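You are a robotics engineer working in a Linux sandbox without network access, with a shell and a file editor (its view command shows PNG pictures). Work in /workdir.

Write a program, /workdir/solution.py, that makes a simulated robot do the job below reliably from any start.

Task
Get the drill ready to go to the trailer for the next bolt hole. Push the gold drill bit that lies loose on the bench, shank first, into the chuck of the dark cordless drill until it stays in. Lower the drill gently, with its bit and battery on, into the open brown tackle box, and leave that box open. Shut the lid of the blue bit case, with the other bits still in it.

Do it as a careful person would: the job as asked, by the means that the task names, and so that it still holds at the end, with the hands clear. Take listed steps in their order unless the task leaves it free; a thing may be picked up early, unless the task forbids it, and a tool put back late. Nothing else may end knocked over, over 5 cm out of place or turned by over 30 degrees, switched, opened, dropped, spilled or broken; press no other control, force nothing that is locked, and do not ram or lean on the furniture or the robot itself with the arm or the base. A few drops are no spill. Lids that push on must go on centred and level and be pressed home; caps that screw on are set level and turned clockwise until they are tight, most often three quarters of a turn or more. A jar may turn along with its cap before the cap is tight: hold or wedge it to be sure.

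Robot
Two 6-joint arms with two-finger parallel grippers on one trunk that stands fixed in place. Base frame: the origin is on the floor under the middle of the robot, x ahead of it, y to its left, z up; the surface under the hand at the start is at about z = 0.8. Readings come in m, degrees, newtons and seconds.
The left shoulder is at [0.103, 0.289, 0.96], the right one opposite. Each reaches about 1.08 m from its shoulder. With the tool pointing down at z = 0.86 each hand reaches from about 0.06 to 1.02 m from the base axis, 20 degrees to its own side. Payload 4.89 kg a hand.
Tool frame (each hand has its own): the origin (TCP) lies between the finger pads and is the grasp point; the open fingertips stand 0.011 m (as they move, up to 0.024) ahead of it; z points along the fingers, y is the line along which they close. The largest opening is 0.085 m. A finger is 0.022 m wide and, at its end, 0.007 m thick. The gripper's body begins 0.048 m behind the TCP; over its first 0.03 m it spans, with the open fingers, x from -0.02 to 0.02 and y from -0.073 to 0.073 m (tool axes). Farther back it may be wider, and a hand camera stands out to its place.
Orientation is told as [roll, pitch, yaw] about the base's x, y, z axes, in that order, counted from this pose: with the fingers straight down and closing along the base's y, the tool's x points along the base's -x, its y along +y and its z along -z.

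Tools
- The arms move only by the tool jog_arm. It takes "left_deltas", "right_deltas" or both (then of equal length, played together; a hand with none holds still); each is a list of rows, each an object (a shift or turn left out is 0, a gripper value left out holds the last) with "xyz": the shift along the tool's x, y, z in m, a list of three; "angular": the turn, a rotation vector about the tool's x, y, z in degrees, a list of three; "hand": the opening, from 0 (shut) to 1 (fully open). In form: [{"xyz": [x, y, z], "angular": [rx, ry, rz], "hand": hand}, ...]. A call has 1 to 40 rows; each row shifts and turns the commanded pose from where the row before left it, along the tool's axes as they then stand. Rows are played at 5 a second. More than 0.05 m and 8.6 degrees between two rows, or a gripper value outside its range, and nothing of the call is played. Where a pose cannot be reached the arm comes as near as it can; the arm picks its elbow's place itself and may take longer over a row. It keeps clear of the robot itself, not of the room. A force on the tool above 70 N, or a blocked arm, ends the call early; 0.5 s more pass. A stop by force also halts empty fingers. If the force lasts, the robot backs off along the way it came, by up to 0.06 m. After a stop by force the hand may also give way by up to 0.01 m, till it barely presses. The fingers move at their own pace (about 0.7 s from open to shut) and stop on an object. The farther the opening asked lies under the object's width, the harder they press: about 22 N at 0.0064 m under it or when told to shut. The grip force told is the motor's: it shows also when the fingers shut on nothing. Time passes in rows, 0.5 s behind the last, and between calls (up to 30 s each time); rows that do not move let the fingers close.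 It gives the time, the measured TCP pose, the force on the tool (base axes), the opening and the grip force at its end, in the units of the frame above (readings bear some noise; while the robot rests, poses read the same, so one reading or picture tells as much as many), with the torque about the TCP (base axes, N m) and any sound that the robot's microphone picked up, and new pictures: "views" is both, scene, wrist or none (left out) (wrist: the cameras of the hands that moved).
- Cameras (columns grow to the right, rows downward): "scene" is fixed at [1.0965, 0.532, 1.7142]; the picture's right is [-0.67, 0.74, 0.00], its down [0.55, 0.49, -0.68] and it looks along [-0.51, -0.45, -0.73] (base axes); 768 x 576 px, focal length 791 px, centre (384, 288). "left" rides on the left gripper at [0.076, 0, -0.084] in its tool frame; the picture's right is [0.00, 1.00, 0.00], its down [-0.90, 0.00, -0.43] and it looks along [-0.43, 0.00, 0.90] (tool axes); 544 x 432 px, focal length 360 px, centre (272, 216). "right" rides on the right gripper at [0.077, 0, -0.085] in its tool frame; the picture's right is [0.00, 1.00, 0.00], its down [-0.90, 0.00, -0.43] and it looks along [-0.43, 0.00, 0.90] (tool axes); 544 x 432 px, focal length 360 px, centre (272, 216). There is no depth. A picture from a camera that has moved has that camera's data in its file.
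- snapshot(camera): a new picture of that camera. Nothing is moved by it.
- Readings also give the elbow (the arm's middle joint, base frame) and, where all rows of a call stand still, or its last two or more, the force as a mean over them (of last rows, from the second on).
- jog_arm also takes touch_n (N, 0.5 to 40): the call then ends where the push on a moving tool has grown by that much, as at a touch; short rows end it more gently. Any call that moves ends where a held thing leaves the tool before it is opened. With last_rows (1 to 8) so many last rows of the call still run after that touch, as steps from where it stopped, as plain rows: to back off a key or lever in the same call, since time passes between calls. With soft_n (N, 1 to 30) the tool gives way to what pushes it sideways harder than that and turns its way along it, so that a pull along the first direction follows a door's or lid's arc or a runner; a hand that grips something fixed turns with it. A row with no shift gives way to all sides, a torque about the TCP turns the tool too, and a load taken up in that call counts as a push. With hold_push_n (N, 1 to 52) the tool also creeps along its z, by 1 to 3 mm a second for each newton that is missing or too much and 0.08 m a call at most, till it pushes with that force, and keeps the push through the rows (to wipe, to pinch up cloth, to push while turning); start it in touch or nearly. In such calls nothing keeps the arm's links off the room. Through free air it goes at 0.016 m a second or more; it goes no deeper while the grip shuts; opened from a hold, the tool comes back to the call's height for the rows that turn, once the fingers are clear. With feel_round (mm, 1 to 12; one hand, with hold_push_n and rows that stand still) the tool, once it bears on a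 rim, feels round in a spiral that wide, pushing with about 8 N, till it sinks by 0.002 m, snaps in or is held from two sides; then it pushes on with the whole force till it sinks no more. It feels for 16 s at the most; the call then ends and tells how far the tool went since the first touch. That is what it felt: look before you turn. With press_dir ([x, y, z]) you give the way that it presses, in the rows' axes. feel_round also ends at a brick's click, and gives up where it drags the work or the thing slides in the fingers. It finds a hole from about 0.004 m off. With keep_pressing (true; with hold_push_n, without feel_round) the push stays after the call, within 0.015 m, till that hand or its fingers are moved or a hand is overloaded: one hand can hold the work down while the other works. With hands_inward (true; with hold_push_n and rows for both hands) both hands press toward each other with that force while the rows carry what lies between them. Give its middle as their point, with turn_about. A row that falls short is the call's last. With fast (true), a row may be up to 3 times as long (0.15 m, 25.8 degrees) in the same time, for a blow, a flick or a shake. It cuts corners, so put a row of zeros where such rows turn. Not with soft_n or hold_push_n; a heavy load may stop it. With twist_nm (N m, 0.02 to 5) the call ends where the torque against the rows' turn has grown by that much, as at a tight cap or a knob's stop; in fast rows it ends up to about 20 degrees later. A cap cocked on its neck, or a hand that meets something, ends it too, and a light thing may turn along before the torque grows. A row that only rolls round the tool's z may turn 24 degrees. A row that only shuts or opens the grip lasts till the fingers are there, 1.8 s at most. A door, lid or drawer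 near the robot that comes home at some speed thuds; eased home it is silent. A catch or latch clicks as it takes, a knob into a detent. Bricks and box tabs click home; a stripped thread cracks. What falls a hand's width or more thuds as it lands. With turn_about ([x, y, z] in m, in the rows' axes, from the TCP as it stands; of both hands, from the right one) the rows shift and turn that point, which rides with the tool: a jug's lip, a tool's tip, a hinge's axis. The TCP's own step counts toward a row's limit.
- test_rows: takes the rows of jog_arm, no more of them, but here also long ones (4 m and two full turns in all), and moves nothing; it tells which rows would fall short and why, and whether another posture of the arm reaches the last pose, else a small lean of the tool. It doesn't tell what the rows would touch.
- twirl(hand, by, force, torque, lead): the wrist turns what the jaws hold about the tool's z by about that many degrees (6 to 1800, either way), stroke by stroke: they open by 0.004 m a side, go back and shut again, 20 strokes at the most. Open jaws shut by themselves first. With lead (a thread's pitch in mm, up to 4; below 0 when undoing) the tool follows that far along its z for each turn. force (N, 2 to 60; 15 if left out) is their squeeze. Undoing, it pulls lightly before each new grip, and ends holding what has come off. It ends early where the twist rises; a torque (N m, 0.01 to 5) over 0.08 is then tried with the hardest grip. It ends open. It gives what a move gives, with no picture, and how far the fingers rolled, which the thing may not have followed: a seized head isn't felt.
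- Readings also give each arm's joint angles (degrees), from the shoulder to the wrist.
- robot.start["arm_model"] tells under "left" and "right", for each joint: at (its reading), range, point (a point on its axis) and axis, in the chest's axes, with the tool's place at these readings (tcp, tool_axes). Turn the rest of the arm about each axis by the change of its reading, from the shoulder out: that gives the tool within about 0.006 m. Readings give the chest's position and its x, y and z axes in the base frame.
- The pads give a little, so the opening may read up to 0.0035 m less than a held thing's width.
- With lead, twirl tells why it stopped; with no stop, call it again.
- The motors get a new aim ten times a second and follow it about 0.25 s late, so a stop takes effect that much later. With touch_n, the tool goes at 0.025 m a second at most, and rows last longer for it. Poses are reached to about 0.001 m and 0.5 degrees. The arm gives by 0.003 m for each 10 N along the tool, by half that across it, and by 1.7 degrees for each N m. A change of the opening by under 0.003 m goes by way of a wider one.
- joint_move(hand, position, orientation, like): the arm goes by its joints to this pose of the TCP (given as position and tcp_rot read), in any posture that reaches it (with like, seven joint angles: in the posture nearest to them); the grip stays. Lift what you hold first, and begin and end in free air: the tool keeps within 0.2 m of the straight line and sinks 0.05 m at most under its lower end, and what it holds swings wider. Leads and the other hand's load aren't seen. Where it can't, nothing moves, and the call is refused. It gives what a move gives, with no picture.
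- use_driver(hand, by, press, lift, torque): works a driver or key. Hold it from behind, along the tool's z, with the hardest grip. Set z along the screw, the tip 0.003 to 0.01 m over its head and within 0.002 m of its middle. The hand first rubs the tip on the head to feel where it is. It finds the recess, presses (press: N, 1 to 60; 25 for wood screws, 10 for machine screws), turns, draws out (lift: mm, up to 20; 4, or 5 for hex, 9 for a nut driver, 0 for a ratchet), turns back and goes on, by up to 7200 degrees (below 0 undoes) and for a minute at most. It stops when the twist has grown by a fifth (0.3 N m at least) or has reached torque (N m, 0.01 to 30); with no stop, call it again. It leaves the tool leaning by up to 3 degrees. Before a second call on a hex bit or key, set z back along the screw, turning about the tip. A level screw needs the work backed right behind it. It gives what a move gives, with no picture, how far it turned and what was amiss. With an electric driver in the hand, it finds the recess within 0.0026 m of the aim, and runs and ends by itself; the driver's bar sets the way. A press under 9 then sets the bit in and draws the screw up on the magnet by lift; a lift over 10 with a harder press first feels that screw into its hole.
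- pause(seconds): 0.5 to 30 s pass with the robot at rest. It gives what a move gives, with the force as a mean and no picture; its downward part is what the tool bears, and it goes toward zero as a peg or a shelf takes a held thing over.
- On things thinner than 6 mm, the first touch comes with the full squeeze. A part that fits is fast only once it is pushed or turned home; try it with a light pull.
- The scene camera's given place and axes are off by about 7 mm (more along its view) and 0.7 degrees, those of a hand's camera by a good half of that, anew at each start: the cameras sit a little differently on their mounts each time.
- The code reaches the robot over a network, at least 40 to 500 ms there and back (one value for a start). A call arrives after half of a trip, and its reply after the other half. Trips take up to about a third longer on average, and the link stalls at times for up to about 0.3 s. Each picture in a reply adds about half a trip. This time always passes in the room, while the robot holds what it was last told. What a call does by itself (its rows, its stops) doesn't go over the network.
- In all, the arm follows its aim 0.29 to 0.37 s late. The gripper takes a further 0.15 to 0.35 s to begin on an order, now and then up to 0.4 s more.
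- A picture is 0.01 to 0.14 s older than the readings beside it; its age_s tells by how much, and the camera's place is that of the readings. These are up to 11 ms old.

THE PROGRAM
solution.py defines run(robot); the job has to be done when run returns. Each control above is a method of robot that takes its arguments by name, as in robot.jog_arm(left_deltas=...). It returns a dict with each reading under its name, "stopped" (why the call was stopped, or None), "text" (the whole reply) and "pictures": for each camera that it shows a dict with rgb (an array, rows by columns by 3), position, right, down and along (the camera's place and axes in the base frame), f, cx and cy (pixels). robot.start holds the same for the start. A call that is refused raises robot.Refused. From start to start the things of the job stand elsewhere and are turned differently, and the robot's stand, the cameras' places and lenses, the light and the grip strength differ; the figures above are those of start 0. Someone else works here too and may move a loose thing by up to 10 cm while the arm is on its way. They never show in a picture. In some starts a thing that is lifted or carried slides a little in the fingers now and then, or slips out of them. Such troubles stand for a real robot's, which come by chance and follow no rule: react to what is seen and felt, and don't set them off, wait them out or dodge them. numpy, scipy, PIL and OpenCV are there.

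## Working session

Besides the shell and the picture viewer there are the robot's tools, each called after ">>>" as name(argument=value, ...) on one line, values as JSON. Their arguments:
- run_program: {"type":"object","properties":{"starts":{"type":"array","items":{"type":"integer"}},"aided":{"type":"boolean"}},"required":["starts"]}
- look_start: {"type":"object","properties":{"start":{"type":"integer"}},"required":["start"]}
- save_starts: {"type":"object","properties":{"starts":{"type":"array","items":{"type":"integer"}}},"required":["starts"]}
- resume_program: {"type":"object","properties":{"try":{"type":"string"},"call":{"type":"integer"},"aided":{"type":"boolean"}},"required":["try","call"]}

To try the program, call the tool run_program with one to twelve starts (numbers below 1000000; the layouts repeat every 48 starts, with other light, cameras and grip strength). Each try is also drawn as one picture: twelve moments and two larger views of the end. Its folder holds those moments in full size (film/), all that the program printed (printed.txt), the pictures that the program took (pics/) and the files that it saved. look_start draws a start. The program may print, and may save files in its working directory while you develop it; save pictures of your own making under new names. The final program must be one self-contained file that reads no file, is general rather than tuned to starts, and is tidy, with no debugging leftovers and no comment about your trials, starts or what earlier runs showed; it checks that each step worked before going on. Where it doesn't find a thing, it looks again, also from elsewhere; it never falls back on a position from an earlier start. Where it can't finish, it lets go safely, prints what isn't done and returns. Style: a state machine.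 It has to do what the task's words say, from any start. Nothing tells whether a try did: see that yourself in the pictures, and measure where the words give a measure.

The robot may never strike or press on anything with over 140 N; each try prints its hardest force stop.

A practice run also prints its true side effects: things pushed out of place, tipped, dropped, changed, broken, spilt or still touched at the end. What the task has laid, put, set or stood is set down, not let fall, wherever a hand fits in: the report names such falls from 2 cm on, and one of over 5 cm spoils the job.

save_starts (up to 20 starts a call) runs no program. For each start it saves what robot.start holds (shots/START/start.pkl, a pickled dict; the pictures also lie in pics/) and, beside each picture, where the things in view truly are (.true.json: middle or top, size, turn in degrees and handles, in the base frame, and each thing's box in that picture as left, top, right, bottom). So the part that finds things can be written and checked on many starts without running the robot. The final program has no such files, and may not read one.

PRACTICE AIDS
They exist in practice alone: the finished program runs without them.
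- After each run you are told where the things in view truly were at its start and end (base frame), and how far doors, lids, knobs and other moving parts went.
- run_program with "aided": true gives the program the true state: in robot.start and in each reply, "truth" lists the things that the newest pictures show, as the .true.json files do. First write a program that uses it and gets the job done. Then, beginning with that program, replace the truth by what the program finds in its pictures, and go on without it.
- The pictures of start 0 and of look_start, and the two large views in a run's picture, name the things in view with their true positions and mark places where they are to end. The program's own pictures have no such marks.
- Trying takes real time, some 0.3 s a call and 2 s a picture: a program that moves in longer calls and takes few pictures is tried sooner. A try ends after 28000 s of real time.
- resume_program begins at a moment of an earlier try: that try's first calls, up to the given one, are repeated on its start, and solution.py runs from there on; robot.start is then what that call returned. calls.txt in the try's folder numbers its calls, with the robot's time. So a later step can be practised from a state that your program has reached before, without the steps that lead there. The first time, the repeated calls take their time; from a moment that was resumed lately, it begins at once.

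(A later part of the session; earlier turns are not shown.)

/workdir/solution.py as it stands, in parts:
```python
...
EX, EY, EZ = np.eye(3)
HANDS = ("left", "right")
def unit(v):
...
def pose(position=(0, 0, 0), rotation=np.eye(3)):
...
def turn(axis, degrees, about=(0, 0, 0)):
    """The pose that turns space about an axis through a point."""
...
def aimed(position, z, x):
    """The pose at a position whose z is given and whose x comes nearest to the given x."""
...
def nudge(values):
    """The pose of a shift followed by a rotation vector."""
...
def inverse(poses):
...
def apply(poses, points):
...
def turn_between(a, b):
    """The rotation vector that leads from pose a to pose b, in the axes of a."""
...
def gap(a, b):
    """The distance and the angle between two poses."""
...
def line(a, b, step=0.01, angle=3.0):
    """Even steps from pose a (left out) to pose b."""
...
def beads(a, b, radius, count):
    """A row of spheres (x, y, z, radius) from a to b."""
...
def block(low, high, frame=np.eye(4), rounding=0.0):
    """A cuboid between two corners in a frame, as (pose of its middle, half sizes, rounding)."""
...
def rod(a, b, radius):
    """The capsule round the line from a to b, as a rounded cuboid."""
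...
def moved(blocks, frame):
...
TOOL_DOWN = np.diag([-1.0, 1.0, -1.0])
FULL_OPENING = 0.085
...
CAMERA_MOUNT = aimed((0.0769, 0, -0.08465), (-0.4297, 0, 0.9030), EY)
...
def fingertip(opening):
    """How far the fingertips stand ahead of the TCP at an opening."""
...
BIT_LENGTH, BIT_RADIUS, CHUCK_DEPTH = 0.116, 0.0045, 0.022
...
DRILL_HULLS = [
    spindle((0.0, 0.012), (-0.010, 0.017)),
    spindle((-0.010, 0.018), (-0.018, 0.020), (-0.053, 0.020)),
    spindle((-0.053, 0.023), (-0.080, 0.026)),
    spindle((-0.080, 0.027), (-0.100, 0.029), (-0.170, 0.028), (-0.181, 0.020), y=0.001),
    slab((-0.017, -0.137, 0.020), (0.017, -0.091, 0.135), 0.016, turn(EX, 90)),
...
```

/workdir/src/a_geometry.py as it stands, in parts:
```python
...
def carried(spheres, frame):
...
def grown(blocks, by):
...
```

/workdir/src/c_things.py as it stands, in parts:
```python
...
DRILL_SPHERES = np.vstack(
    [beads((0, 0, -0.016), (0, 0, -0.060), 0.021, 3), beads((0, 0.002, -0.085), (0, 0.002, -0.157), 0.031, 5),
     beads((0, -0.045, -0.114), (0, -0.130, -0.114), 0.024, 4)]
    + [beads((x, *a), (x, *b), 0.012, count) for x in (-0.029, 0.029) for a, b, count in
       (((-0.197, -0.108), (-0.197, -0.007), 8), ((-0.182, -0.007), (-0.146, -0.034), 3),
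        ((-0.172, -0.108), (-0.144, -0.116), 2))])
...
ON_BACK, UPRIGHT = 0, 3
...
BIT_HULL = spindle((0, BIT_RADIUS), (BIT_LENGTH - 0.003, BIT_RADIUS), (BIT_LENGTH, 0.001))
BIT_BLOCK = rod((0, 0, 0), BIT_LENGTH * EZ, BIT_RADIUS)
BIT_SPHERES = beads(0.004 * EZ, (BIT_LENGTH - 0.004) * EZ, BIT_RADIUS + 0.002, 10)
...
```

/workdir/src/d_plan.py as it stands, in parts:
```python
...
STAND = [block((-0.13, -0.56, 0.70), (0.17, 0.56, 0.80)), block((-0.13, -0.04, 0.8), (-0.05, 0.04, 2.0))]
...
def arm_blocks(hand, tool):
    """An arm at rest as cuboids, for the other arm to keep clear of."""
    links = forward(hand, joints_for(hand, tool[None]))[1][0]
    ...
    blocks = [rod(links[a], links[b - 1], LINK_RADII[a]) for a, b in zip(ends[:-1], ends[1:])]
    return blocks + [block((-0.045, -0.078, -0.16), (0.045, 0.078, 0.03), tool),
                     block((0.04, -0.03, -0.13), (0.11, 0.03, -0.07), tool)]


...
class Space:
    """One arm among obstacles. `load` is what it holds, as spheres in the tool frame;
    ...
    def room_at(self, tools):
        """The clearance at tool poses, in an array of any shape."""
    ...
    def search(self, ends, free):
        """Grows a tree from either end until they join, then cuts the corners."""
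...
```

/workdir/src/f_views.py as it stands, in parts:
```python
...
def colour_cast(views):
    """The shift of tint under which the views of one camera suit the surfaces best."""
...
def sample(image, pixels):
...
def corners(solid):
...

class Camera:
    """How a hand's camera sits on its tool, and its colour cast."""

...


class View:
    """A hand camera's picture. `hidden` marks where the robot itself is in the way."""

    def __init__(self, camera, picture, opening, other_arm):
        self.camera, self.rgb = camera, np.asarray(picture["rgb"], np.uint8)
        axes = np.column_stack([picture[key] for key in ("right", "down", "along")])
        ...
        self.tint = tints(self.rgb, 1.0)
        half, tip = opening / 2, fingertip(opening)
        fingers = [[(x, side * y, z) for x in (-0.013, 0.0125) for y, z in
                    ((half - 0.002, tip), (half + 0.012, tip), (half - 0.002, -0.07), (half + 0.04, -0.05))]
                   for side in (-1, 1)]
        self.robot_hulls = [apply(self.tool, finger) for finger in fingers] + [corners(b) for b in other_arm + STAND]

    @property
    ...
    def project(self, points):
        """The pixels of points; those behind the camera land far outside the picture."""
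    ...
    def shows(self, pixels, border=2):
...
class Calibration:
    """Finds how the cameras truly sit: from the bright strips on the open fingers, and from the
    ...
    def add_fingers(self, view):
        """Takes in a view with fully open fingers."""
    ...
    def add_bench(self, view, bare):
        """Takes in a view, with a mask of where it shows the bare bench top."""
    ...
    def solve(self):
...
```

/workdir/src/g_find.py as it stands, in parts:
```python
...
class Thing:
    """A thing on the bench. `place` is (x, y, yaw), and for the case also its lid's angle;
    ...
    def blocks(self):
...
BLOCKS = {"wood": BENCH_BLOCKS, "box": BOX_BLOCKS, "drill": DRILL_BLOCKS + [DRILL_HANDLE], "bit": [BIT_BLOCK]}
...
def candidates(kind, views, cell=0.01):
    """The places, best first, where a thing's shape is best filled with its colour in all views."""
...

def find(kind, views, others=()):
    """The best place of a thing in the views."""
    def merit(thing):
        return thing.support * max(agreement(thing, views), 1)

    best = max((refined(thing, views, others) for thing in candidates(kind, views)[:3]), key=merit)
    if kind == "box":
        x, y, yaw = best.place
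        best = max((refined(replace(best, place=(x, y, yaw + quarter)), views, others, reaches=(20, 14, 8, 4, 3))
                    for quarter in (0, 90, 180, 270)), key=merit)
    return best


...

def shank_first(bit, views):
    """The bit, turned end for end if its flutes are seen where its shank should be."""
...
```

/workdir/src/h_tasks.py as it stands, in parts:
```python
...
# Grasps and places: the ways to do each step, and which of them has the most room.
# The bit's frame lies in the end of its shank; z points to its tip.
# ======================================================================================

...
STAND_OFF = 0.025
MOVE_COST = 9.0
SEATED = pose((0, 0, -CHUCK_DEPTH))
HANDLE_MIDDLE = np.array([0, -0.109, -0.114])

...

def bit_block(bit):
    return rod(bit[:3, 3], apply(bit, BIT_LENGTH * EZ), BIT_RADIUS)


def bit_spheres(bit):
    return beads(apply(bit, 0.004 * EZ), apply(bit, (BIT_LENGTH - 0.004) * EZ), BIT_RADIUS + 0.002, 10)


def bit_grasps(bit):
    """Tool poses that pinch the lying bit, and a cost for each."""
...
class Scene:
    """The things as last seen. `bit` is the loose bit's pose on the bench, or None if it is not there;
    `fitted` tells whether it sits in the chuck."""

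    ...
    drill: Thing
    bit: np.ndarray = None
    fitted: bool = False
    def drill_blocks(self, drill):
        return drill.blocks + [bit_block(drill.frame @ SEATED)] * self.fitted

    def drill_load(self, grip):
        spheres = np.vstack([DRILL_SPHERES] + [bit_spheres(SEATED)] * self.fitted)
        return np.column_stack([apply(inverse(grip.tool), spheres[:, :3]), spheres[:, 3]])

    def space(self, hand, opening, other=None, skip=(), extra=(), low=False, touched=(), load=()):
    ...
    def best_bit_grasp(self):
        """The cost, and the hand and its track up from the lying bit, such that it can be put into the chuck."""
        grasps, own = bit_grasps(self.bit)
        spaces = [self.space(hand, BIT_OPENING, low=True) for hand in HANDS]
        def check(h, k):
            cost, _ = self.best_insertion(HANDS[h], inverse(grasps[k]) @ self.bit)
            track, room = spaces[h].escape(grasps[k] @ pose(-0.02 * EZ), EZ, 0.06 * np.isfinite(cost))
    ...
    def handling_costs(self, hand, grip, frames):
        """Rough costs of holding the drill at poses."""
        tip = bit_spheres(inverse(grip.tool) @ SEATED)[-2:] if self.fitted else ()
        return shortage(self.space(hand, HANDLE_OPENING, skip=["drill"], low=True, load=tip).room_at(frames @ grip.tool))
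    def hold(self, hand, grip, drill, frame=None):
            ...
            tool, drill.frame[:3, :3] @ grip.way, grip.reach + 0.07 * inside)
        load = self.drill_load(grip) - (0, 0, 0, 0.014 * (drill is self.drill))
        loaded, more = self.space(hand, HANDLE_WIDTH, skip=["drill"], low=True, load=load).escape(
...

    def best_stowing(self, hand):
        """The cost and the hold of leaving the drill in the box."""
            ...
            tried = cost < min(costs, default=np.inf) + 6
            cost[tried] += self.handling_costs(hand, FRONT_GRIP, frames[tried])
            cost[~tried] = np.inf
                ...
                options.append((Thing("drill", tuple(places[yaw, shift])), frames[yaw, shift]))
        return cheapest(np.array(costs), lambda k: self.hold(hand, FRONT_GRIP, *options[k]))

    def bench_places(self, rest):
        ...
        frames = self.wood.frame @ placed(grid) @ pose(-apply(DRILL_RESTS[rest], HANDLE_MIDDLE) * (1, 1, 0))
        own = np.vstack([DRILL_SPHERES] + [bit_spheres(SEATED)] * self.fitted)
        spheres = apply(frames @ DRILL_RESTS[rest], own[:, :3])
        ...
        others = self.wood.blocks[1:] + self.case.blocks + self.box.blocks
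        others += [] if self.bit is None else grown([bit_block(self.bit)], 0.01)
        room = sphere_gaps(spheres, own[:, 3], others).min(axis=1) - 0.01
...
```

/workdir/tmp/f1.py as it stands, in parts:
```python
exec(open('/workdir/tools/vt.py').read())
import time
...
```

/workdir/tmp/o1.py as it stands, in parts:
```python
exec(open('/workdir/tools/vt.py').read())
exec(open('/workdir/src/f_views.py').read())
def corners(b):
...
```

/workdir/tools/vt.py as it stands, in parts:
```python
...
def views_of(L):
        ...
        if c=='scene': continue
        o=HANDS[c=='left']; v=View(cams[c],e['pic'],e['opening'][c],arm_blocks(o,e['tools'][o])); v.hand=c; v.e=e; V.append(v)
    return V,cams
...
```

View /workdir/tmp/a.png

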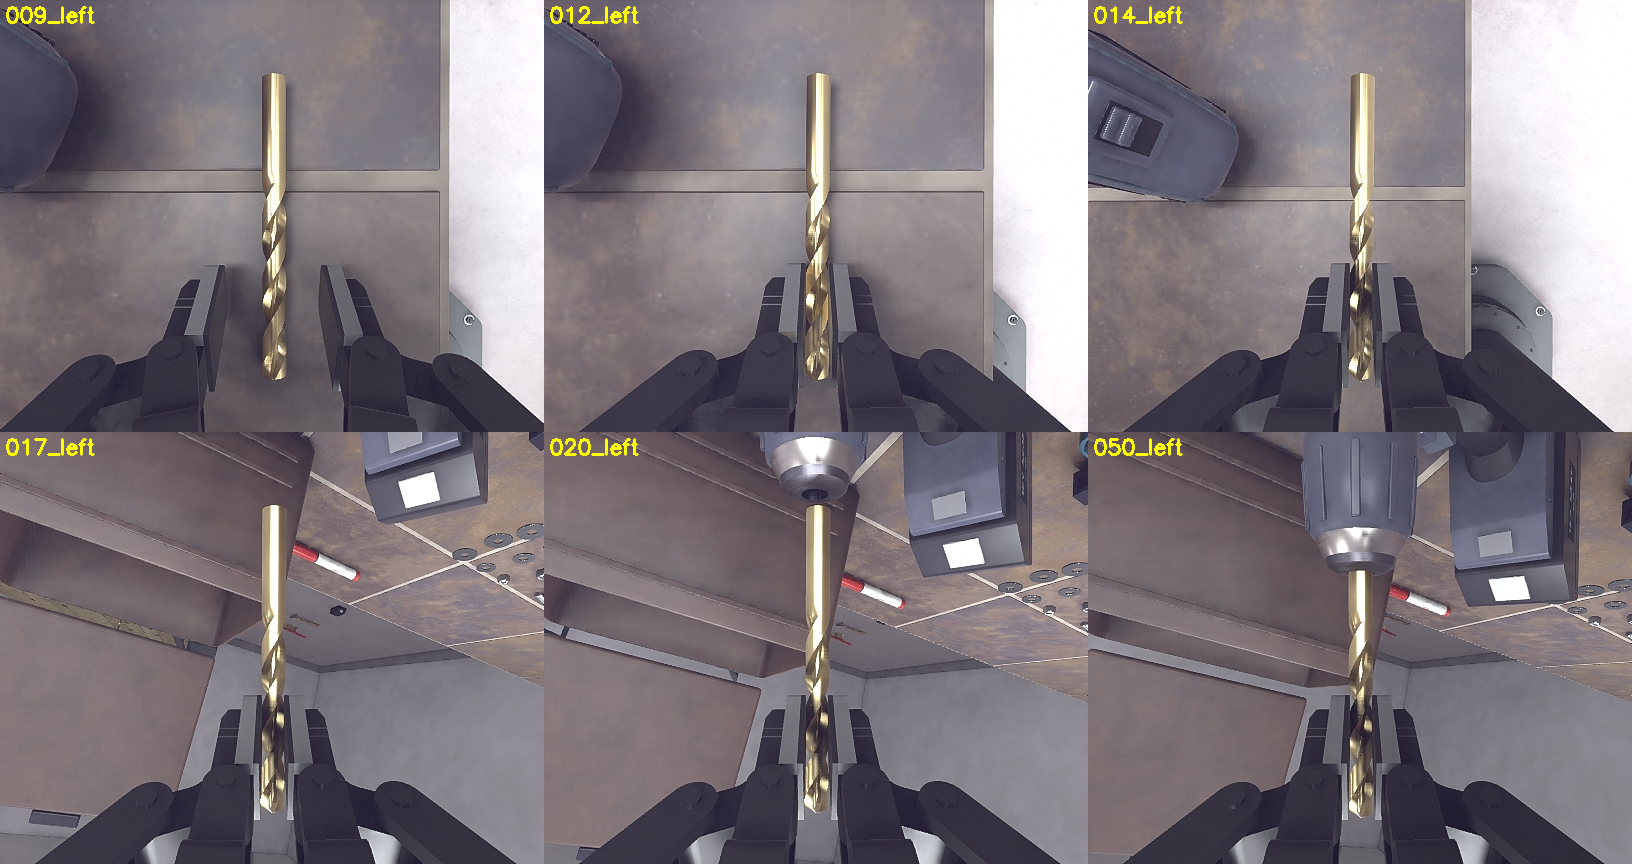

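```bash
cd /workdir; cp -r src tmp/src_before_job
python - <<'EOF'
import re
def sub(f,a,b,n=1):
    s=open(f).read(); assert a in s,(f,a); open(f,'w').write(s.replace(a,b) if n==0 else s.replace(a,b,n))
h='src/h_tasks.py'
sub(h,"# The bit's frame lies in the end of its shank; z points to its tip.\n","")
sub(h,"SEATED = pose((0, 0, -CHUCK_DEPTH))\n","")
sub(h,'''def bit_block(bit):
    return rod(bit[:3, 3], apply(bit, BIT_LENGTH * EZ), BIT_RADIUS)


def bit_spheres(bit):
    return beads(apply(bit, 0.004 * EZ), apply(bit, (BIT_LENGTH - 0.004) * EZ), BIT_RADIUS + 0.002, 10)


''','')
sub(h,'''    """The things as last seen. `bit` is the loose bit's pose on the bench, or None if it is not there;
    `fitted` tells whether it sits in the chuck."""''','''    """The things as last seen. `bit` is None while no loose bit is seen on the bench;
    `fitted` tells whether it sits in the chuck."""''')
sub(h,"bit: np.ndarray = None","bit: Thing = None")
sub(h,'''        return drill.blocks + [bit_block(drill.frame @ SEATED)] * self.fitted

    def drill_load(self, grip):
        spheres = np.vstack([DRILL_SPHERES] + [bit_spheres(SEATED)] * self.fitted)
        return np.column_stack([apply(inverse(grip.tool), spheres[:, :3]), spheres[:, 3]])
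''','''        return drill.blocks + moved([BIT_BLOCK] * self.fitted, drill.frame @ SEATED)

    def drill_spheres(self, frame=np.eye(4)):
        return carried(np.vstack([DRILL_SPHERES] + [carried(BIT_SPHERES, SEATED)] * self.fitted), frame)
''')
sub(h,"grasps, own = bit_grasps(self.bit)","if self.bit is None:\n            return np.inf, None\n        grasps, own = bit_grasps(self.bit.frame)")
sub(h,"inverse(grasps[k]) @ self.bit)","inverse(grasps[k]) @ self.bit.frame)")
sub(h,"tip = bit_spheres(inverse(grip.tool) @ SEATED)[-2:] if self.fitted else ()","tip = self.drill_spheres(inverse(grip.tool))[-2:] if self.fitted else ()")
sub(h,"load = self.drill_load(grip) - ","load = self.drill_spheres(inverse(grip.tool)) - ")
sub(h,"own = np.vstack([DRILL_SPHERES] + [bit_spheres(SEATED)] * self.fitted)","own = self.drill_spheres()")
sub(h,"grown([bit_block(self.bit)], 0.01)","grown(self.bit.blocks, 0.01)")
sub(h,"def best_stowing(self, hand):","def best_stowing(self, hand, grip=FRONT_GRIP):")
sub(h,"self.handling_costs(hand, FRONT_GRIP, frames[tried])","self.handling_costs(hand, grip, frames[tried])")
sub(h,"lambda k: self.hold(hand, FRONT_GRIP, *options[k])","lambda k: self.hold(hand, grip, *options[k])")

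# tighter shapes of the robot for pictures
f='src/f_views.py'
sub(f,'''    def __init__(self, camera, picture, opening, other_arm):
''','''    def __init__(self, camera, picture, opening, in_the_way):
''')
sub(f,'''        half, tip = opening / 2, fingertip(opening)
        fingers = [[(x, side * y, z) for x in (-0.013, 0.0125) for y, z in
                    ((half - 0.002, tip), (half + 0.012, tip), (half - 0.002, -0.07), (half + 0.04, -0.05))]
                   for side in (-1, 1)]
        self.robot_hulls = [apply(self.tool, finger) for finger in fingers] + [corners(b) for b in other_arm + STAND]
''','''        self.robot_hulls = finger_hulls(self.tool, opening) + in_the_way + [corners(solid) for solid in STAND]
''')
sub(f,'''class Camera:
''','''def finger_hulls(tool, opening):
    half, tip = opening / 2, fingertip(opening)
    rim = ((half - 0.002, tip), (half + 0.012, tip), (half - 0.002, -0.07), (half + 0.04, -0.05))
    return [apply(tool, [(x, side * y, z) for x in (-0.013, 0.0125) for y, z in rim]) for side in (-1, 1)]


def arm_hulls(hand, tool, opening):
    return finger_hulls(tool, opening) + [corners(solid) for solid in arm_blocks(hand, tool)[:-1]]


class Camera:
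''')
d='src/d_plan.py'
sub(d,'''    """An arm at rest as cuboids, for the other arm to keep clear of."""''','''    """An arm at rest as cuboids; the last of them holds its fingers."""''')
sub(d,'''    return blocks + [block((-0.045, -0.078, -0.16), (0.045, 0.078, 0.03), tool),
                     block((0.04, -0.03, -0.13), (0.11, 0.03, -0.07), tool)]''','''    return blocks + [block((-0.056, -0.045, -0.16), (0.04, 0.045, -0.075), tool),
                     block((0.04, -0.025, -0.13), (0.107, 0.025, -0.075), tool),
                     block((-0.021, -0.075, -0.11), (0.021, 0.075, -0.048), tool),
                     block((-0.021, -0.075, -0.048), (0.021, 0.075, 0.025), tool)]''')
sub('tools/vt.py',"arm_blocks(o,e['tools'][o]))","arm_hulls(o,e['tools'][o],e['opening'][o]))")
EOF
cat > src/e_driver.py <<'EOF'
# ======================================================================================
# The robot's controls, in terms of poses.
# ======================================================================================

class Setback(Exception):
    """A step did not work out; the state machine looks again and decides anew."""


def pieces(start, poses, length, degrees):
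    """Poses split into stretches of about a length or a turn."""
    steps = [max(np.divide(gap(a, b), (length, degrees))) for a, b in zip([start, *poses], poses)]
    shares = np.cumsum(steps) * np.ceil(sum(steps)) / (sum(steps) + 1e-6)
    return np.split(np.asarray(poses), 1 + np.nonzero(np.diff(shares.astype(int)))[0])


class Driver:
    """Moves the arms along poses and keeps the newest readings. `drift` corrects a hand's readings
    by what its last picture told of its pose."""

    def __init__(self, robot):
        self.robot, self.reading = robot, robot.start
        self.drift = {hand: np.eye(4) for hand in HANDS}

    def tool(self, hand):
        angles = Rotation.from_euler("xyz", self.reading[hand + "_tcp_rot"], degrees=True)
        return self.drift[hand] @ pose(self.reading[hand + "_position"], angles.as_matrix() @ TOOL_DOWN)

    def opening(self, hand):
        return self.reading[hand + "_gripper_width"]

    def force(self, hand):
        """The mean force on the tool at rest."""
        self.reading = self.robot.pause(seconds=0.8)
        return np.array(self.reading[hand + "_mean force"])

    def jog(self, hand, rows, **options):
        """Plays rows; gives the reason for a stop, or None."""
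        for first in range(0, len(rows), 40):
            self.reading = self.robot.jog_arm(**{hand + "_deltas": rows[first:first + 40]}, **options)
            if self.reading["stopped"]:
                return self.reading["stopped"]
        return None

    def follow(self, hand, poses, step=0.04, angle=7.5, **options):
        """Leads the tool through poses, easing in and out; gives the reason for a stop, or None."""
        track = [self.tool(hand)]
        for goal in poses:
            track.extend(line(track[-1], goal, step / 8, angle / 8))
        rows_to = np.cumsum([0] + [max(np.divide(gap(a, b), (step, angle))) for a, b in zip(track, track[1:])])
        marks, here = [], 0.0
        while here < rows_to[-1] - 1e-6:
            here += min(1.0, 0.35 + 0.5 * here, 0.25 + 0.4 * (rows_to[-1] - here))
            marks.append(min(np.searchsorted(rows_to, here - 1e-6), len(track) - 1))
        rows = []
        for a, b in zip([0] + marks, marks):
            rows.append({"xyz": apply(inverse(track[a]), track[b][:3, 3]).tolist(),
                         "angular": turn_between(track[a], track[b]).tolist()})
        return self.jog(hand, rows + [{}], **options)

    def lead(self, hand, poses, length=0.25, **options):
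        """Follows poses piece by piece, so that errors do not add up; a stop is a setback."""
        for piece in pieces(self.tool(hand), poses, length, 250 * length):
            stop = self.follow(hand, piece, **options)
            if stop:
                raise Setback(stop)

    def glide(self, hand, poses, touch_n=5):
        """Follows poses slowly through a tight place; a touch is a setback."""
        self.lead(hand, poses, 0.06, step=0.005, angle=1.5, touch_n=touch_n)

    def settle(self, hand, goal, within=0.0007):
        """Takes out what a move has left of the way to its goal."""
        for _ in range(3):
            if np.any(np.greater(gap(self.tool(hand), goal), (within, 600 * within))):
                self.glide(hand, [goal])

    def inch(self, hand, shift):
        """A small step in the base's axes; gives the mean force after it."""
        stop = self.jog(hand, [{"xyz": (shift @ self.tool(hand)[:3, :3]).tolist()}] + [{}] * 4)
        if stop:
            raise Setback(stop)
        return np.array(self.reading[hand + "_mean force"])

    def grip(self, hand, *openings):
        self.jog(hand, [{"hand": float(np.clip(opening / FULL_OPENING, 0, 1))} for opening in openings] + [{}])
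EOF
cat > src/i_lookout.py <<'EOF'
# ======================================================================================
# Looking and getting about: keeps the scene up to date and moves the arms through it.
# ======================================================================================

UNEXPLORED = [block((0.3, -0.7, 0.6), (1.5, 0.7, 1.0)), block((0.45, -0.55, 0.6), (1.5, 0.12, 1.31))]
SAFE_HEIGHT = 1.36
# Places to look from, as (x, y, z, yaw, pitch) of the left hand; each further round takes the next ones.
LOOKOUTS = [[(0.58, 0.40, 1.36, -80, 0), (0.48, 0.06, 1.36, 10, 0)],
            [(0.34, 0.14, 1.36, -20, -8), (0.78, 0.34, 1.38, -120, 0)],
            [(0.42, 0.28, 1.42, -60, -15), (0.66, 0.12, 1.42, -60, -20)]]
LEAST_SUPPORT, LEAST_BIT_SCORE = 0.4, 0.3


@dataclass(frozen=True)
class Load:
    """What a hand holds, and that thing's pose in the tool frame."""

    hand: str
    kind: str
    pose: np.ndarray


def shift_between(one, other):
    """How far the farthest corner of a thing lies from its counterpart."""
    return np.linalg.norm(np.vstack(one.hulls) - np.vstack(other.hulls), axis=1).max()


class Lookout(Driver):
    def __init__(self, robot):
        super().__init__(robot)
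        self.cameras = {hand: Camera() for hand in HANDS}
        self.calibration = Calibration(self.cameras.values())
        self.scene, self.load = None, None

    def holds(self, kind):
        return self.load is not None and self.load.kind == kind

    def free_hands(self):
        return [hand for hand in HANDS if self.load is None or self.load.hand != hand]

    def load_frame(self):
        return self.tool(self.load.hand) @ self.load.pose

    def space(self, hand, **options):
        partner = other_hand(hand)
        if self.scene is None:
            return Space(hand, UNEXPLORED + arm_blocks(partner, self.tool(partner)), self.opening(hand))
        if self.load is not None:
            drill = self.holds("drill")
            if self.load.hand == hand:
                options["load"] = self.scene.drill_spheres(self.load.pose) if drill else carried(BIT_SPHERES, self.load.pose)
            else:
                options["extra"] = moved(BLOCKS[self.load.kind], self.load_frame()) + moved(
                    [BIT_BLOCK] * self.scene.fitted, self.load_frame() @ SEATED)
            options["skip"] = ["drill"] * drill
        return self.scene.space(hand, self.opening(hand), self.tool(partner), **options)

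    def travel(self, hand, goal):
        """Moves a hand to a pose through free air; tells whether there is a way."""
        if np.all(np.less(gap(self.tool(hand), goal), (0.002, 1))):
            return True
        path = self.space(hand).path(self.tool(hand), goal)
        if path is not None:
            pace = 1.0 if hand in self.free_hands() else 0.6
            self.lead(hand, path, step=0.04 * pace, angle=7.5 * pace)
        return path is not None

    def go(self, hand, goal):
        if not self.travel(hand, goal):
            raise Setback(f"no way for the {hand} hand")

    def park(self, *hands):
        for hand in [hand for hand in hands if not self.travel(hand, PARKED[hand])]:
            self.go(hand, PARKED[hand])

    def look(self, hand):
        partner = other_hand(hand)
        self.reading = self.robot.pause(seconds=0.5)
        picture = self.robot.snapshot(camera=hand)["pictures"][hand]
        view = View(self.cameras[hand], picture, self.opening(hand),
                    arm_hulls(partner, self.tool(partner), self.opening(partner)))
        self.drift[hand] = view.tool @ inverse(self.tool(hand)) @ self.drift[hand]
        return view

    def look_round(self, hands, places):
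        """Views from where the hands park and from further places high over the bench."""
        views = []
        self.park(*hands)
        for hand in hands:
            views.append(self.look(hand))
            for place in places:
                if self.travel(hand, hand_over(hand, *place)):
                    views.append(self.look(hand))
            self.park(hand)
        return views

    def look_along(self, hand, target, way):
        """A close and unhindered view of a point, taken as nearly as can be along a line; None if there is none."""
        distance, bearing, tilt = np.array(list(itertools.product((0.26, 0.36, 0.5), range(0, 360, 15), (5, 20, 35, 50, 65)))).T
        cameras = pose(target) @ turn(EZ, bearing) @ turn(EY, -tilt) @ aimed((0, 0, 0), -EZ, EY) @ pose(-np.outer(distance, EZ))
        tools, eyes = cameras @ inverse(CAMERA_MOUNT), cameras[:, :3, 3]
        partner = other_hand(hand)
        arm = arm_hulls(partner, self.tool(partner), self.opening(partner))
        walls = [corners(solid) for solid in self.scene.box.blocks + self.scene.case.blocks[1:]]
        costs = 10 * distance + 10 * (1 - np.abs(cameras[:, :3, 2] @ unit(way)))
        costs += shortage(self.space(hand).room_at(tools) - 0.02)
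        for aside in 0.02 * np.vstack([np.eye(3), -np.eye(3)]):
            costs += 3 * blocked(target + aside, eyes, arm + walls) + blocked(target + aside, 2 * target - eyes, arm)
        for k in np.argsort(costs)[:6]:
            if np.isfinite(costs[k]) and self.travel(hand, tools[k]):
                return self.look(hand)
        return None

    def hulls_but(self, kind):
        """The hulls of what may hide a thing."""
        scene = self.scene
        things = [thing for thing in (scene.wood, scene.case) if thing.kind != kind]
        hulls = [hull for thing in things for hull in thing.hulls]
        hulls += [] if kind == "box" else [corners(solid) for solid in scene.box.blocks]
        frame = self.load_frame() if self.holds("drill") else scene.drill.frame
        return hulls + ([] if kind == "drill" else [apply(frame, hull) for hull in DRILL_HULLS])

    def loose_kinds(self):
        """The things that stand on the bench and may be moved by someone else."""
        kinds = ["box", "case"] + ["drill"] * (not self.scene.in_box(self.scene.drill.frame))
        return [kind for kind in kinds + ["bit"] * (not self.scene.fitted) if not self.holds(kind)]

    def note(self, thing):
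        self.scene = replace(self.scene, **{thing.kind: thing})

    def explore(self):
        """Calibrates the cameras and finds the large things for the first time."""
        views = self.look_round(HANDS, LOOKOUTS[0])
        for camera in self.cameras.values():
            own = [view for view in views if view.camera is camera]
            camera.cast = colour_cast(own)
            for view in own[:2]:
                self.calibration.add_fingers(view)
        self.calibration.solve()
        things = []
        for kind in ("box", "wood", "case", "drill"):
            things.append(find(kind, views, [hull for thing in things for hull in thing.hulls]))
        self.scene = Scene(**{thing.kind: thing for thing in things})
        for view in views:
            self.calibration.add_bench(view, bare_bench(view, self.scene.wood, self.hulls_but("wood") + self.scene.box.hulls))
        self.calibration.solve()
        self.note(refined(self.scene.wood, views, self.hulls_but("wood")))
        return views

    def locate(self, kind, views):
        """Notes where a thing is in the views, and tells whether it was plainly seen."""
        others = self.hulls_but(kind)
        if kind == "bit":
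            bit, score = find_bit(views, self.scene.wood, others + self.scene.box.hulls)
            bit = shank_first(refined(bit, views, others, reaches=(5, 3, 3)), views, others)
            self.scene = replace(self.scene, bit=bit if score > LEAST_BIT_SCORE else None)
            return self.scene.bit is not None
        thing = refined(getattr(self.scene, kind), views, others)
        if thing.support < 0.7:
            thing = max(thing, find(kind, views, others), key=lambda option: merit(option, views))
        if thing.support > LEAST_SUPPORT:
            self.note(thing)
        return thing.support > LEAST_SUPPORT

    def locate_all(self, hands, views=()):
        """Looks from more and more places until all loose things are seen; gives the kinds that are not."""
        views, missing = list(views), self.loose_kinds()
        for places in LOOKOUTS:
            if not views or places is not LOOKOUTS[0]:
                views += self.look_round(hands, places)
            missing = [kind for kind in missing if not self.locate(kind, views)]
            if not missing:
                break
        return missing

    def in_place(self, kind, views):
        """Whether the views agree with where a thing is taken to be, or cannot tell."""
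        thing = getattr(self.scene, kind)
        if thing is None:
            return True
        others = self.hulls_but(kind)
        if sum(len(outline(view, thing.hulls, others)[0]) for view in views) < 20:
            return True
        seen = refined(thing, views, others, reaches=(6, 4, 3))
        return seen.support > LEAST_SUPPORT and shift_between(thing, seen) < 0.012

    def check_scene(self, idle, views=()):
        """Has the idle hand make sure that nothing has been moved; gives the views taken for it."""
        views = [*views, self.look(idle)]
        doubtful = [kind for kind in self.loose_kinds() if not self.in_place(kind, views)]
        if doubtful:
            before = self.scene
            self.locate_all([idle], views + self.look_round([idle], LOOKOUTS[0]))
            for kind in doubtful:
                now = getattr(self.scene, kind)
                if now is None or shift_between(getattr(before, kind), now) > 0.012:
                    raise Setback(f"the {kind} is no longer where it was")
        return views
EOF
python - <<'EOF'
def sub(f,a,b,n=1):
    s=open(f).read(); assert a in s,(f,a); open(f,'w').write(s.replace(a,b,n))
g='/workdir/src/g_find.py'
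sub(g,'''def find(kind, views, others=()):
    """The best place of a thing in the views."""
    def merit(thing):
        return thing.support * max(agreement(thing, views), 1)

    best = max((refined(thing, views, others) for thing in candidates(kind, views)[:3]), key=merit)
    if kind == "box":
        x, y, yaw = best.place
        best = max((refined(replace(best, place=(x, y, yaw + quarter)), views, others, reaches=(20, 14, 8, 4, 3))
                    for quarter in (0, 90, 180, 270)), key=merit)
    return best
''','''def merit(thing, views):
    return thing.support * max(agreement(thing, views), 1)


def find(kind, views, others=()):
    """The best place of a thing in the views."""
    options = [refined(thing, views, others) for thing in candidates(kind, views)[:3]]
    if kind == "box":
        x, y, yaw = max(options, key=lambda thing: merit(thing, views)).place
        options += [refined(Thing(kind, (x, y, yaw + quarter)), views, others, reaches=(20, 14, 8, 4, 3))
                    for quarter in (0, 90, 180, 270)]
    return max(options, key=lambda thing: merit(thing, views))
''')
s=open(g).read()
s=s[:s.index('def shank_first')]+'''def shank_first(bit, views, others):
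    """The bit, turned end for end if its flutes are seen where its shank should be."""
    lead = 0.0
    for sign, stretch in ((1, (0.078, 0.110)), (-1, (0.006, 0.038))):
        spots = apply(bit.frame, np.outer(np.linspace(*stretch, 5), EZ))
        seen = [fluting(view, bit.frame, *stretch) for view in views if in_sight(view, spots, others).all()]
        lead += sign * (np.mean(seen) if seen else 0.1)
    return bit if lead >= 0 else replace(bit, place=tuple(np.add(bit.place, (0, 0, 180))))


def in_sight(view, points, others):
    pixels = view.project(points)
    return view.shows(pixels) & (sample(view.hidden, pixels) == 0) & ~blocked(view.frame[:3, 3], points, others)


def goldenness(bit, views, others):
    """How golden the views are along a bit at a pose; NaN if it is in none of them."""
    spots = apply(bit, np.outer(np.linspace(0.03, BIT_LENGTH - 0.005, 30), EZ))
    seen = np.concatenate([sample(view.shares["bit"], view.project(spots[in_sight(view, spots, others)])) for view in views])
    return seen.mean() if len(seen) > 5 else np.nan


def refined_in_air(frame, hulls, pivot, views, kind, others=(), turning=0.5, **options):
    """Fits a thing that may be shifted any way and turned about a point of its own, `turning`
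    degrees counting like a millimetre. Gives its pose and the share of its outline that was seen."""
    def frame_of(values):
        return frame @ pose(pivot) @ nudge(values * np.repeat((0.001, turning), 3)) @ pose(-np.asarray(pivot))

    values, support = fit_outline(lambda v: [apply(frame_of(v), hull) for hull in hulls], np.zeros(6), views,
                                  lambda view: view.shares[kind], others, **options)
    return frame_of(values), support
'''
open(g,'w').write(s)
EOF
cat > src/j_job.py <<'EOF'
# ======================================================================================
# The job as a state machine: each state is a method that returns the next one.
# ======================================================================================

MOST_SETBACKS, MOST_STEPS = 14, 90
SHUT_ANGLE = 4.0


class Job(Lookout):
    def __init__(self, robot):
        super().__init__(robot)
        self.setbacks, self.way_out = 0, {hand: [] for hand in HANDS}
        self.take = self.leave = self.bit_plan = None
        self.stowed = self.shut = False

    def run(self):
        state = self.get_ready
        for _ in range(MOST_STEPS):
            try:
                state = state()
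            except (Setback, self.robot.Refused) as trouble:
                print(f"Setback: {trouble}")
                self.setbacks += 1
                state = self.recover if self.setbacks < MOST_SETBACKS else None
            if state is None:
                break
        self.finish()

    # ---- Getting the picture and deciding ----

    def get_ready(self):
        for hand in HANDS:
            self.lead(hand, [pose((SAFE_HEIGHT - self.tool(hand)[2, 3]) * EZ) @ self.tool(hand)], 1.0)
            self.grip(hand, FULL_OPENING)
        return self.survey

    def survey(self):
        missing = self.locate_all(self.free_hands(), self.explore() if self.scene is None else ())
        if set(missing) - {"bit"}:
            raise Setback("not found: " + ", ".join(missing))
        return self.decide

    def decide(self):
        if self.load is not None:
            return self.carry_drill if self.holds("drill") else self.present_bit
        self.park(*HANDS)
        if self.stowed:
            return None if self.shut else self.shut_case
        move = self.scene.best_move()
        if move is not None:
            self.take, self.leave = move
            return self.take_drill
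        self.bit_plan = self.scene.best_bit_grasp()[1] if self.scene.drill.rest == ON_BACK else None
        if self.bit_plan is None:
            raise Setback("no way to go on was found")
        return self.pick_bit

    def recover(self):
        if self.load is not None and self.opening(self.load.hand) < 0.004:
            self.load = None
        for hand in HANDS:
            self.back_out(hand)
        return self.survey

    def enter(self, hand, track):
        """Goes down a track that leads away from a tight place, and keeps it as the way out."""
        self.way_out[hand] = track
        self.glide(hand, track[::-1])

    def back_out(self, hand):
        track, self.way_out[hand] = self.way_out[hand], []
        if len(track):
            nearest = np.argmin([gap(self.tool(hand), step)[0] for step in track])
            self.glide(hand, track[min(nearest + 1, len(track) - 1):], touch_n=8)

    # ---- The bit ----

    def pick_bit(self):
        hand, track = self.bit_plan
        planned = self.scene.bit
        self.grip(hand, BIT_OPENING)
        self.go(hand, track[-1])
        view = self.look(hand)
        self.check_scene(other_hand(hand), [view])
        for lowest in (1, 0):
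            bit = refined(self.scene.bit, [view], self.hulls_but("bit"), reaches=(14, 8, 4, 3))
            self.note(shank_first(bit, [view], self.hulls_but("bit")))
            if bit.support < LEAST_SUPPORT or shift_between(self.scene.bit, planned) > 0.015:
                raise Setback("the bit does not lie as it was taken to")
            way = self.scene.bit.frame @ inverse(planned.frame) @ track
            self.way_out[hand] = way
            self.glide(hand, way[:0:-1] if lowest else way[1::-1])
            self.settle(hand, way[lowest])
            view = self.look(hand) if lowest else None
        held = inverse(self.tool(hand)) @ self.scene.bit.frame
        self.grip(hand, 0)
        if not 0.005 < self.opening(hand) < 0.013:
            self.grip(hand, BIT_OPENING)
            raise Setback("the fingers missed the bit")
        self.load = Load(hand, "bit", pose(-held[1, 3] * EY) @ held)
        self.back_out(hand)
        return self.present_bit

    def present_bit(self):
        """Brings the bit's shank in front of the chuck."""
        hand, axis = self.load.hand, self.scene.drill.frame[:3, 2]
        self.park(other_hand(hand))
        cost, tool = self.scene.best_insertion(hand, self.load.pose)
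        if not np.isfinite(cost):
            raise Setback("the chuck is out of reach")
        self.go(hand, pose((STAND_OFF + 0.02) * axis) @ tool)
        self.check_scene(other_hand(hand), [self.look(hand)])
        self.enter(hand, raised(tool, [STAND_OFF, STAND_OFF + 0.02], axis))
        return self.insert_bit

    def line_up(self, height):
        """Looks from two sides and sets the bit on the chuck's axis at a height over its mouth.
        Gives the chuck's pose and how far the bit's end was off that axis."""
        hand = self.load.hand
        views = [self.look(hand), self.look(other_hand(hand))]
        bit, support = refined_in_air(self.load_frame(), [BIT_HULL], 0.03 * EZ, views, "bit", reaches=(24, 12, 6, 3, 3))
        chuck, more = refined_in_air(self.scene.drill.frame, DRILL_HULLS[:3], -0.02 * EZ, views, "drill",
                                     [apply(bit, BIT_HULL)], turning=0.02, reaches=(14, 8, 4, 3, 3))
        if min(support, more) < LEAST_SUPPORT:
            raise Setback("the bit and the chuck are not plainly seen")
        self.load = replace(self.load, pose=inverse(self.tool(hand)) @ bit)
        self.settle(hand, aimed(apply(chuck, height * EZ), chuck[:3, 2], bit[:3, 0]) @ inverse(self.load.pose), 0.0004)
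        return chuck, np.linalg.norm(apply(inverse(chuck), bit[:3, 3])[:2])

    def insert_bit(self):
        hand, drill = self.load.hand, self.scene.drill.frame
        self.look_along(other_hand(hand), drill[:3, 3], self.tool(hand)[:3, 1])
        self.line_up(0.012)
        for _ in range(5):
            chuck, off = self.line_up(0.006)
            if off < 0.0008:
                break
        axis, start = chuck[:3, 2], self.tool(hand)
        self.way_out[hand] = raised(start, np.arange(-0.03, 0.04, 0.01), axis)
        self.follow(hand, [pose(-(CHUCK_DEPTH + 0.012) * axis) @ start], step=0.002, touch_n=3)
        if apply(inverse(chuck), self.load_frame()[:3, 3])[2] > -0.6 * CHUCK_DEPTH:
            raise Setback("the bit missed the chuck's mouth")
        return self.press_bit

    def press_bit(self):
        """Pushes the bit home and tries it with a light pull."""
        hand, axis = self.load.hand, self.scene.drill.frame[:3, 2]
        for _ in range(25):
            push = self.inch(hand, -0.0012 * axis) @ axis
            if "snap" in self.reading["text"] or push > 22:
                break
        deepest = self.tool(hand)[:3, 3]
        while self.inch(hand, 0.001 * axis) @ axis > -1.8:
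            if (self.tool(hand)[:3, 3] - deepest) @ axis > 0.006:
                raise Setback("the bit does not stay in the chuck")
        self.inch(hand, -0.001 * axis)
        self.grip(hand, BIT_OPENING)
        self.load, self.scene = None, replace(self.scene, bit=None, fitted=True)
        self.way_out[hand] = self.tool(hand) @ pose(np.outer(np.arange(6) * -0.01, EZ))
        self.back_out(hand)
        return self.survey

    # ---- The drill ----

    def take_drill(self):
        hand, grip = self.take.hand, self.take.grip
        self.grip(hand, HANDLE_OPENING)
        self.go(hand, self.take.empty[-1])
        views = self.check_scene(other_hand(hand), [self.look(hand)])
        self.note(refined(self.scene.drill, views, self.hulls_but("drill"), reaches=(6, 4, 3), firmness=5))
        cost, take = self.scene.hold(hand, grip, self.scene.drill)
        if not np.isfinite(cost):
            take = self.take
        self.enter(hand, take.empty)
        self.settle(hand, take.empty[0])
        self.grip(hand, 0)
        if abs(self.opening(hand) - HANDLE_WIDTH) > 0.006:
            self.grip(hand, HANDLE_OPENING)
            raise Setback("the fingers missed the drill's handle")
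        self.load, self.way_out[hand] = Load(hand, "drill", inverse(grip.tool)), []
        self.lead(hand, take.loaded[1:], 0.06, step=0.006, angle=2)
        if self.force(hand)[2] > -8:
            raise Setback("the drill did not come up")
        return self.carry_drill

    def carry_drill(self):
        """Brings the drill over its new place and sees how it hangs in the hand."""
        hand, idle = self.load.hand, other_hand(self.load.hand)
        self.go(hand, self.leave.loaded[-1])
        views = self.check_scene(idle)
        frame = self.load_frame()
        for way in (frame[:3, 0], np.cross(frame[:3, 0], EZ)):
            views.append(self.look_along(idle, apply(frame, (0, -0.05, -0.06)), way))
        views = [view for view in views if view is not None]
        self.park(idle)
        frame, support = refined_in_air(frame, DRILL_HULLS, HANDLE_MIDDLE, views, "drill", self.hulls_but("drill"))
        if support > LEAST_SUPPORT:
            self.load = replace(self.load, pose=inverse(self.tool(hand)) @ frame)
        return self.set_drill_down

    def set_drill_down(self):
        hand, leave = self.load.hand, self.leave
        self.enter(hand, leave.loaded[1:])
        rest = leave.loaded[0]
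        self.follow(hand, [pose(-0.012 * EZ) @ rest], step=0.002, touch_n=5)
        for _ in range(15):
            if self.inch(hand, -0.001 * EZ)[2] > -1.5:
                break
        else:
            raise Setback("nothing took the drill's weight")
        self.grip(hand, *np.linspace(HANDLE_WIDTH + 0.002, HANDLE_OPENING, 5))
        self.load = None
        self.note(leave.drill)
        self.stowed = bool(self.scene.in_box(leave.drill.frame))
        self.way_out[hand] = leave.empty
        self.back_out(hand)
        return self.survey

    # ---- The case ----

    def shut_case(self):
        case = self.scene.case
        tracks, own = lid_tracks(case)
        costs = np.array([own + shortage(self.scene.space(hand, 0, skip=["case"], touched=case.blocks[:1])
                                         .room_at(tracks).min(axis=1)) for hand in HANDS])
        if not np.isfinite(costs.min()):
            raise Setback("the case's lid is out of reach")
        h, k = np.unravel_index(costs.argmin(), costs.shape)
        hand, track = HANDS[h], tracks[k]
        self.grip(hand, 0)
        self.go(hand, track[0])
        self.check_scene(other_hand(hand), [self.look(hand)])
        self.glide(hand, track[1:-1], touch_n=8)
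        self.follow(hand, [pose(-0.004 * EZ) @ track[-1]], step=0.002, touch_n=5)
        height = self.tool(hand)[2, 3] - track[-1][2, 3]
        self.glide(hand, raised(self.tool(hand), [0.04, 0.08]))
        self.grip(hand, FULL_OPENING)
        self.locate_all(HANDS)
        self.shut = height < 0.003 and abs(self.scene.case.place[3]) < SHUT_ANGLE
        if not self.shut:
            raise Setback("the case's lid is not shut")
        return self.decide

    # ---- The end ----

    def finish(self):
        done = {"put the bit into the chuck": self.scene is not None and self.scene.fitted,
                "lower the drill into the box": self.stowed, "shut the bit case": self.shut}
        undone = [step for step, is_done in done.items() if not is_done]
        print("Not done: " + "; ".join(undone) + "." if undone else "The job is done.")


def run(robot):
    Job(robot).run()
EOF
cat > tools/dev2.py <<'EOF'


# ---------------- development harness (not part of the final file) ----------------
import pickle, time, traceback
np.set_printoptions(precision=2,suppress=True,linewidth=200)
def show(F): return '%s %s'%(np.round(F[:3,3]*1000,1),np.round(Rotation.from_matrix(F[:3,:3]).as_rotvec(degrees=True),1))
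def drill_truth(T):
    c=T['drill chuck']; a=unit(c['axis']); m=np.array(c['pivot']); b=np.array(T['drill battery']['centre'])
    y=m-b; y=unit(y-a*(y@a)); return pose(m,np.column_stack([np.cross(y,a),y,a]))
class Tap:
    def __init__(s,robot): s.r=robot; s.n=0; s.T={}; s.last=None; s.Refused=robot.Refused; s.start=robot.start; s.job=None
    def __getattr__(s,k):
        f=getattr(s.r,k)
        def g(**kw):
            r=f(**kw); s.n+=1; s.last=r
            if r.get('stopped'): print('   [%d] stop:'%s.n,r['stopped'][:110])
            for l in r['text'].split('\n'):
                if l.startswith('heard'): print('   [%d]'%s.n,l)
            for t in r.get('truth') or []:
                o=s.T.get(t['name']); key='centre' if 'centre' in t else 'top'
                if o and t['name'] in('large drill bit','black cordless drill','blue bit case','tackle box','brown tackle box') and key in o and (s.job.load is None or t['name'] not in ('large drill bit','black cordless drill')):
                    d=np.subtract(t[key],o[key])
                    if np.abs(d).max()>0.0025: print('   [%d] TRUE MOVE'%s.n,t['name'],d*1000,o.get('yaw'),t.get('yaw'))
                s.T[t['name']]=t
            return r
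        return g
LOG=[]
def _errors(job):
    T=job.robot.T; S=job.scene; out=[]
    if S is None: return ''
    B=T.get('tackle box')
    if B: out.append('box %s %.1f'%((np.array(S.box.place[:2])-B['top'][:2])*1000,(S.box.place[2]-B['yaw']+180)%360-180))
    L=T.get('blue bit case lid')
    if L: out.append('case %s lid %.1f/%.1f'%((np.array(S.case.place[:2])-L['pivot'][:2])*1000,S.case.place[3],L['now']))
    if 'drill chuck' in T and 'drill battery' in T: out.append('drill%d %s'%(S.drill.rest,show(inverse(drill_truth(T))@(job.load_frame() if job.holds('drill') else S.drill.frame))))
    b=T.get('large drill bit')
    if b and (S.bit is not None or job.holds('bit')): out.append('bit %s'%((apply(job.load_frame() if job.holds('bit') else S.bit.frame,0.058*EZ)-b['centre'])*1000))
    out.append('sup '+' '.join('%.2f'%t.support for t in (S.wood,S.box,S.case,S.drill,S.bit) if t is not None))
    return ' | '.join(out)
def _wrap(name):
    f=getattr(Job,name)
    def g(s,*a,**k):
        print('[%d] t=%.0f %s'%(s.robot.n,s.reading['time_s'],name),flush=True); t=time.process_time()
        LOG.append(dict(kind='state',name=name,n=s.robot.n,state=pickle.dumps(_state(s))))
        r=f(s,*a,**k); print('     ',_errors(s),'cpu %.0f'%(time.process_time()-t)); return r
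    setattr(Job,name,g)
def _plain(o):
    if isinstance(o,(Thing,Scene,Load,Hold,Grip)): return (type(o).__name__,{k:_plain(v) for k,v in o.__dict__.items()})
    return o
def _state(s):
    d={k:_plain(v) for k,v in s.__dict__.items() if k not in('robot','reading','cameras','calibration')}
    d['cams']={h:(c.mount,c.cast) for h,c in s.cameras.items()}; d['tools']={h:s.tool(h) for h in HANDS}; d['openings']={h:s.opening(h) for h in HANDS}; return d
for _n in STATES: _wrap(_n)
_look=Job.look
def _logged(s,hand):
    v=_look(s,hand); r=s.robot.last; p=r['pictures'][hand]
    LOG.append(dict(kind='view',n=s.robot.n,camera=hand,pic={k:x for k,x in p.items() if k!='rgb'},png=cv2.imencode('.png',v.rgb)[1],tools={h:s.tool(h) for h in HANDS},truth=r.get('truth'),opening={h:s.opening(h) for h in HANDS},state=pickle.dumps(_state(s))))
    return v
Job.look=_logged
_air=refined_in_air
def refined_in_air(frame,hulls,pivot,views,kind,*a,**k):
    r=_air(frame,hulls,pivot,views,kind,*a,**k); print('      air',kind,len(views),show(inverse(frame)@r[0]),'sup %.2f'%r[1]); return r
def run(robot):
    tap=Tap(robot); job=tap.job=Job(tap)
    for t in robot.start.get('truth') or []: tap.T[t['name']]=t
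    try: job.run()
    except Exception: print(traceback.format_exc()[-1500:])
    print('calls',tap.n,'setbacks',job.setbacks,'t %.0f'%job.reading['time_s'])
    pickle.dump(LOG,open('log.pkl','wb'))
EOF
cat > tools/mk.sh <<'EOF'
#!/bin/bash
# "mk.sh dev" builds the program with the logging harness, "mk.sh" the plain one
cd /workdir
python - "$1" <<'PY'
import glob,sys,re,ast
src='\n\n'.join(open(f).read().rstrip('\n')+'\n' for f in sorted(glob.glob('src/[a-z]_*.py')))
if sys.argv[1]=='dev':
    job=src[src.index('class Job('):]
    names=[n for n in re.findall(r'    def (\w+)\(self\):',job) if re.search(r'self\.%s\b(?!\()'%n,job)]
    src+='\nSTATES=%r\n'%names+open('tools/dev2.py').read()
ast.parse(src); open('solution.py','w').write(src)
PY
EOF
tools/mk.sh dev; grep -n "^STATES" solution.py; python -m pyflakes solution.py 2>&1 | head; python -c "import solution"; timeout 500 python tmp/f1.py
```

```text
1776:STATES=['get_ready', 'survey', 'decide', 'recover', 'pick_bit', 'present_bit', 'insert_bit', 'press_bit', 'take_drill', 'carry_drill', 'set_drill_down', 'shut_case']
python3.13: No module named pyflakes
49 3s box [92.   2.5  2.1]  0.29 3s wood [ 1.2  1.6 -0.1]  0.71 3s case [-0.   0.1  0.1  0.7]  0.87 4s drill [1.8 2.5 0.3]  0.82 5s
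52 4s box [ 0.1  0.6 -0.4]  0.79 4s wood [0.3 0.4 0.1]  0.58 3s case [-0.8  0.5 -0.1  0.3]  0.85 3s drill [-0.8  1.7  0.1]  0.85 4s
53 4s box [ 1.6 -0.3  0.1]  0.77 4s wood [-2.8 -0.7 -0.1]  0.64 3s case [-0.7 -0.7 -0.2  0.5]  0.91 3s drill [1.8 0.2 0.4]  0.84 5s
54 4s box [1.  0.9 0.3]  0.86 4s wood [759.3  23.9 179.9]  0.57 2s case [-1.3 -0.1 -0.2  0.1]  0.97 4s drill [-1.9  1.9  0.1]  0.88 5s
55 4s box [0.6 1.4 0.3]  0.90 4s wood [892.1  25.7 180. ]  0.57 3s case [-2.6 -1.1  0.  -0. ]  0.91 3s drill [-1.1  1.9  0.2]  0.82 5s
56 4s box [ 3.4 -0.   0.7]  0.88 3s wood [-1.9 -0.8  0.1]  0.66 2s case [-1.  -0.3  0.  -0. ]  0.86 3s drill [ 1.2  0.9 -0.1]  0.77 4s
57 3s box [ 0.4  0.1 -1. ]  0.77 3s wood [-13.8   2.4   0. ]  0.68 2s case [-1.2  0.4 -0.1  0.5]  0.99 3s drill [-0.1  3.9 -0.8]  0.85 3s
58 2s box [ 1.3 -0.8  0.3]  0.79 2s wood [-0.2  0.4 -0.1]  0.70 2s case [ 0.2 -0.5  1.6  1.5]  0.94 2s drill [-1.3  0.9 -0.6]  0.89 3s
59 3s box [ 1.   0.5 -0.3]  0.79 3s wood [-11.4   1.2  -0. ]  0.78 2s case [-2.3 -0.4  0.2  0.4]  0.95 3s drill [ -6.9 330.4  56.6] REST 0.49 4s
73 3s box [1.4 0.7 0.1]  0.70 3s wood [-0.9  0.8 -0.2]  0.63 2s case [-0.7  0.3  0.2  0.5]  0.94 2s drill [-0.8 -2.4  0.6]  0.81 4s
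76 3s box [ 1.5 -0.9  0.7]  0.72 2s wood [-5.4 -1.7  0.5]  0.64 1s case [-0.4  0.3 -0.3  0.5]  0.96 3s drill [-1.9 -1.4  0.3]  0.83 4s
78 3s box [ 1.5 -0.2  0.2]  0.92 2s wood [-0.4 -0.2  0.1]  0.56 2s case [-0.6  1.5 -0.2  0.1]  0.90 3s drill [-0.1  1.3 -0.4]  0.75 4s
```

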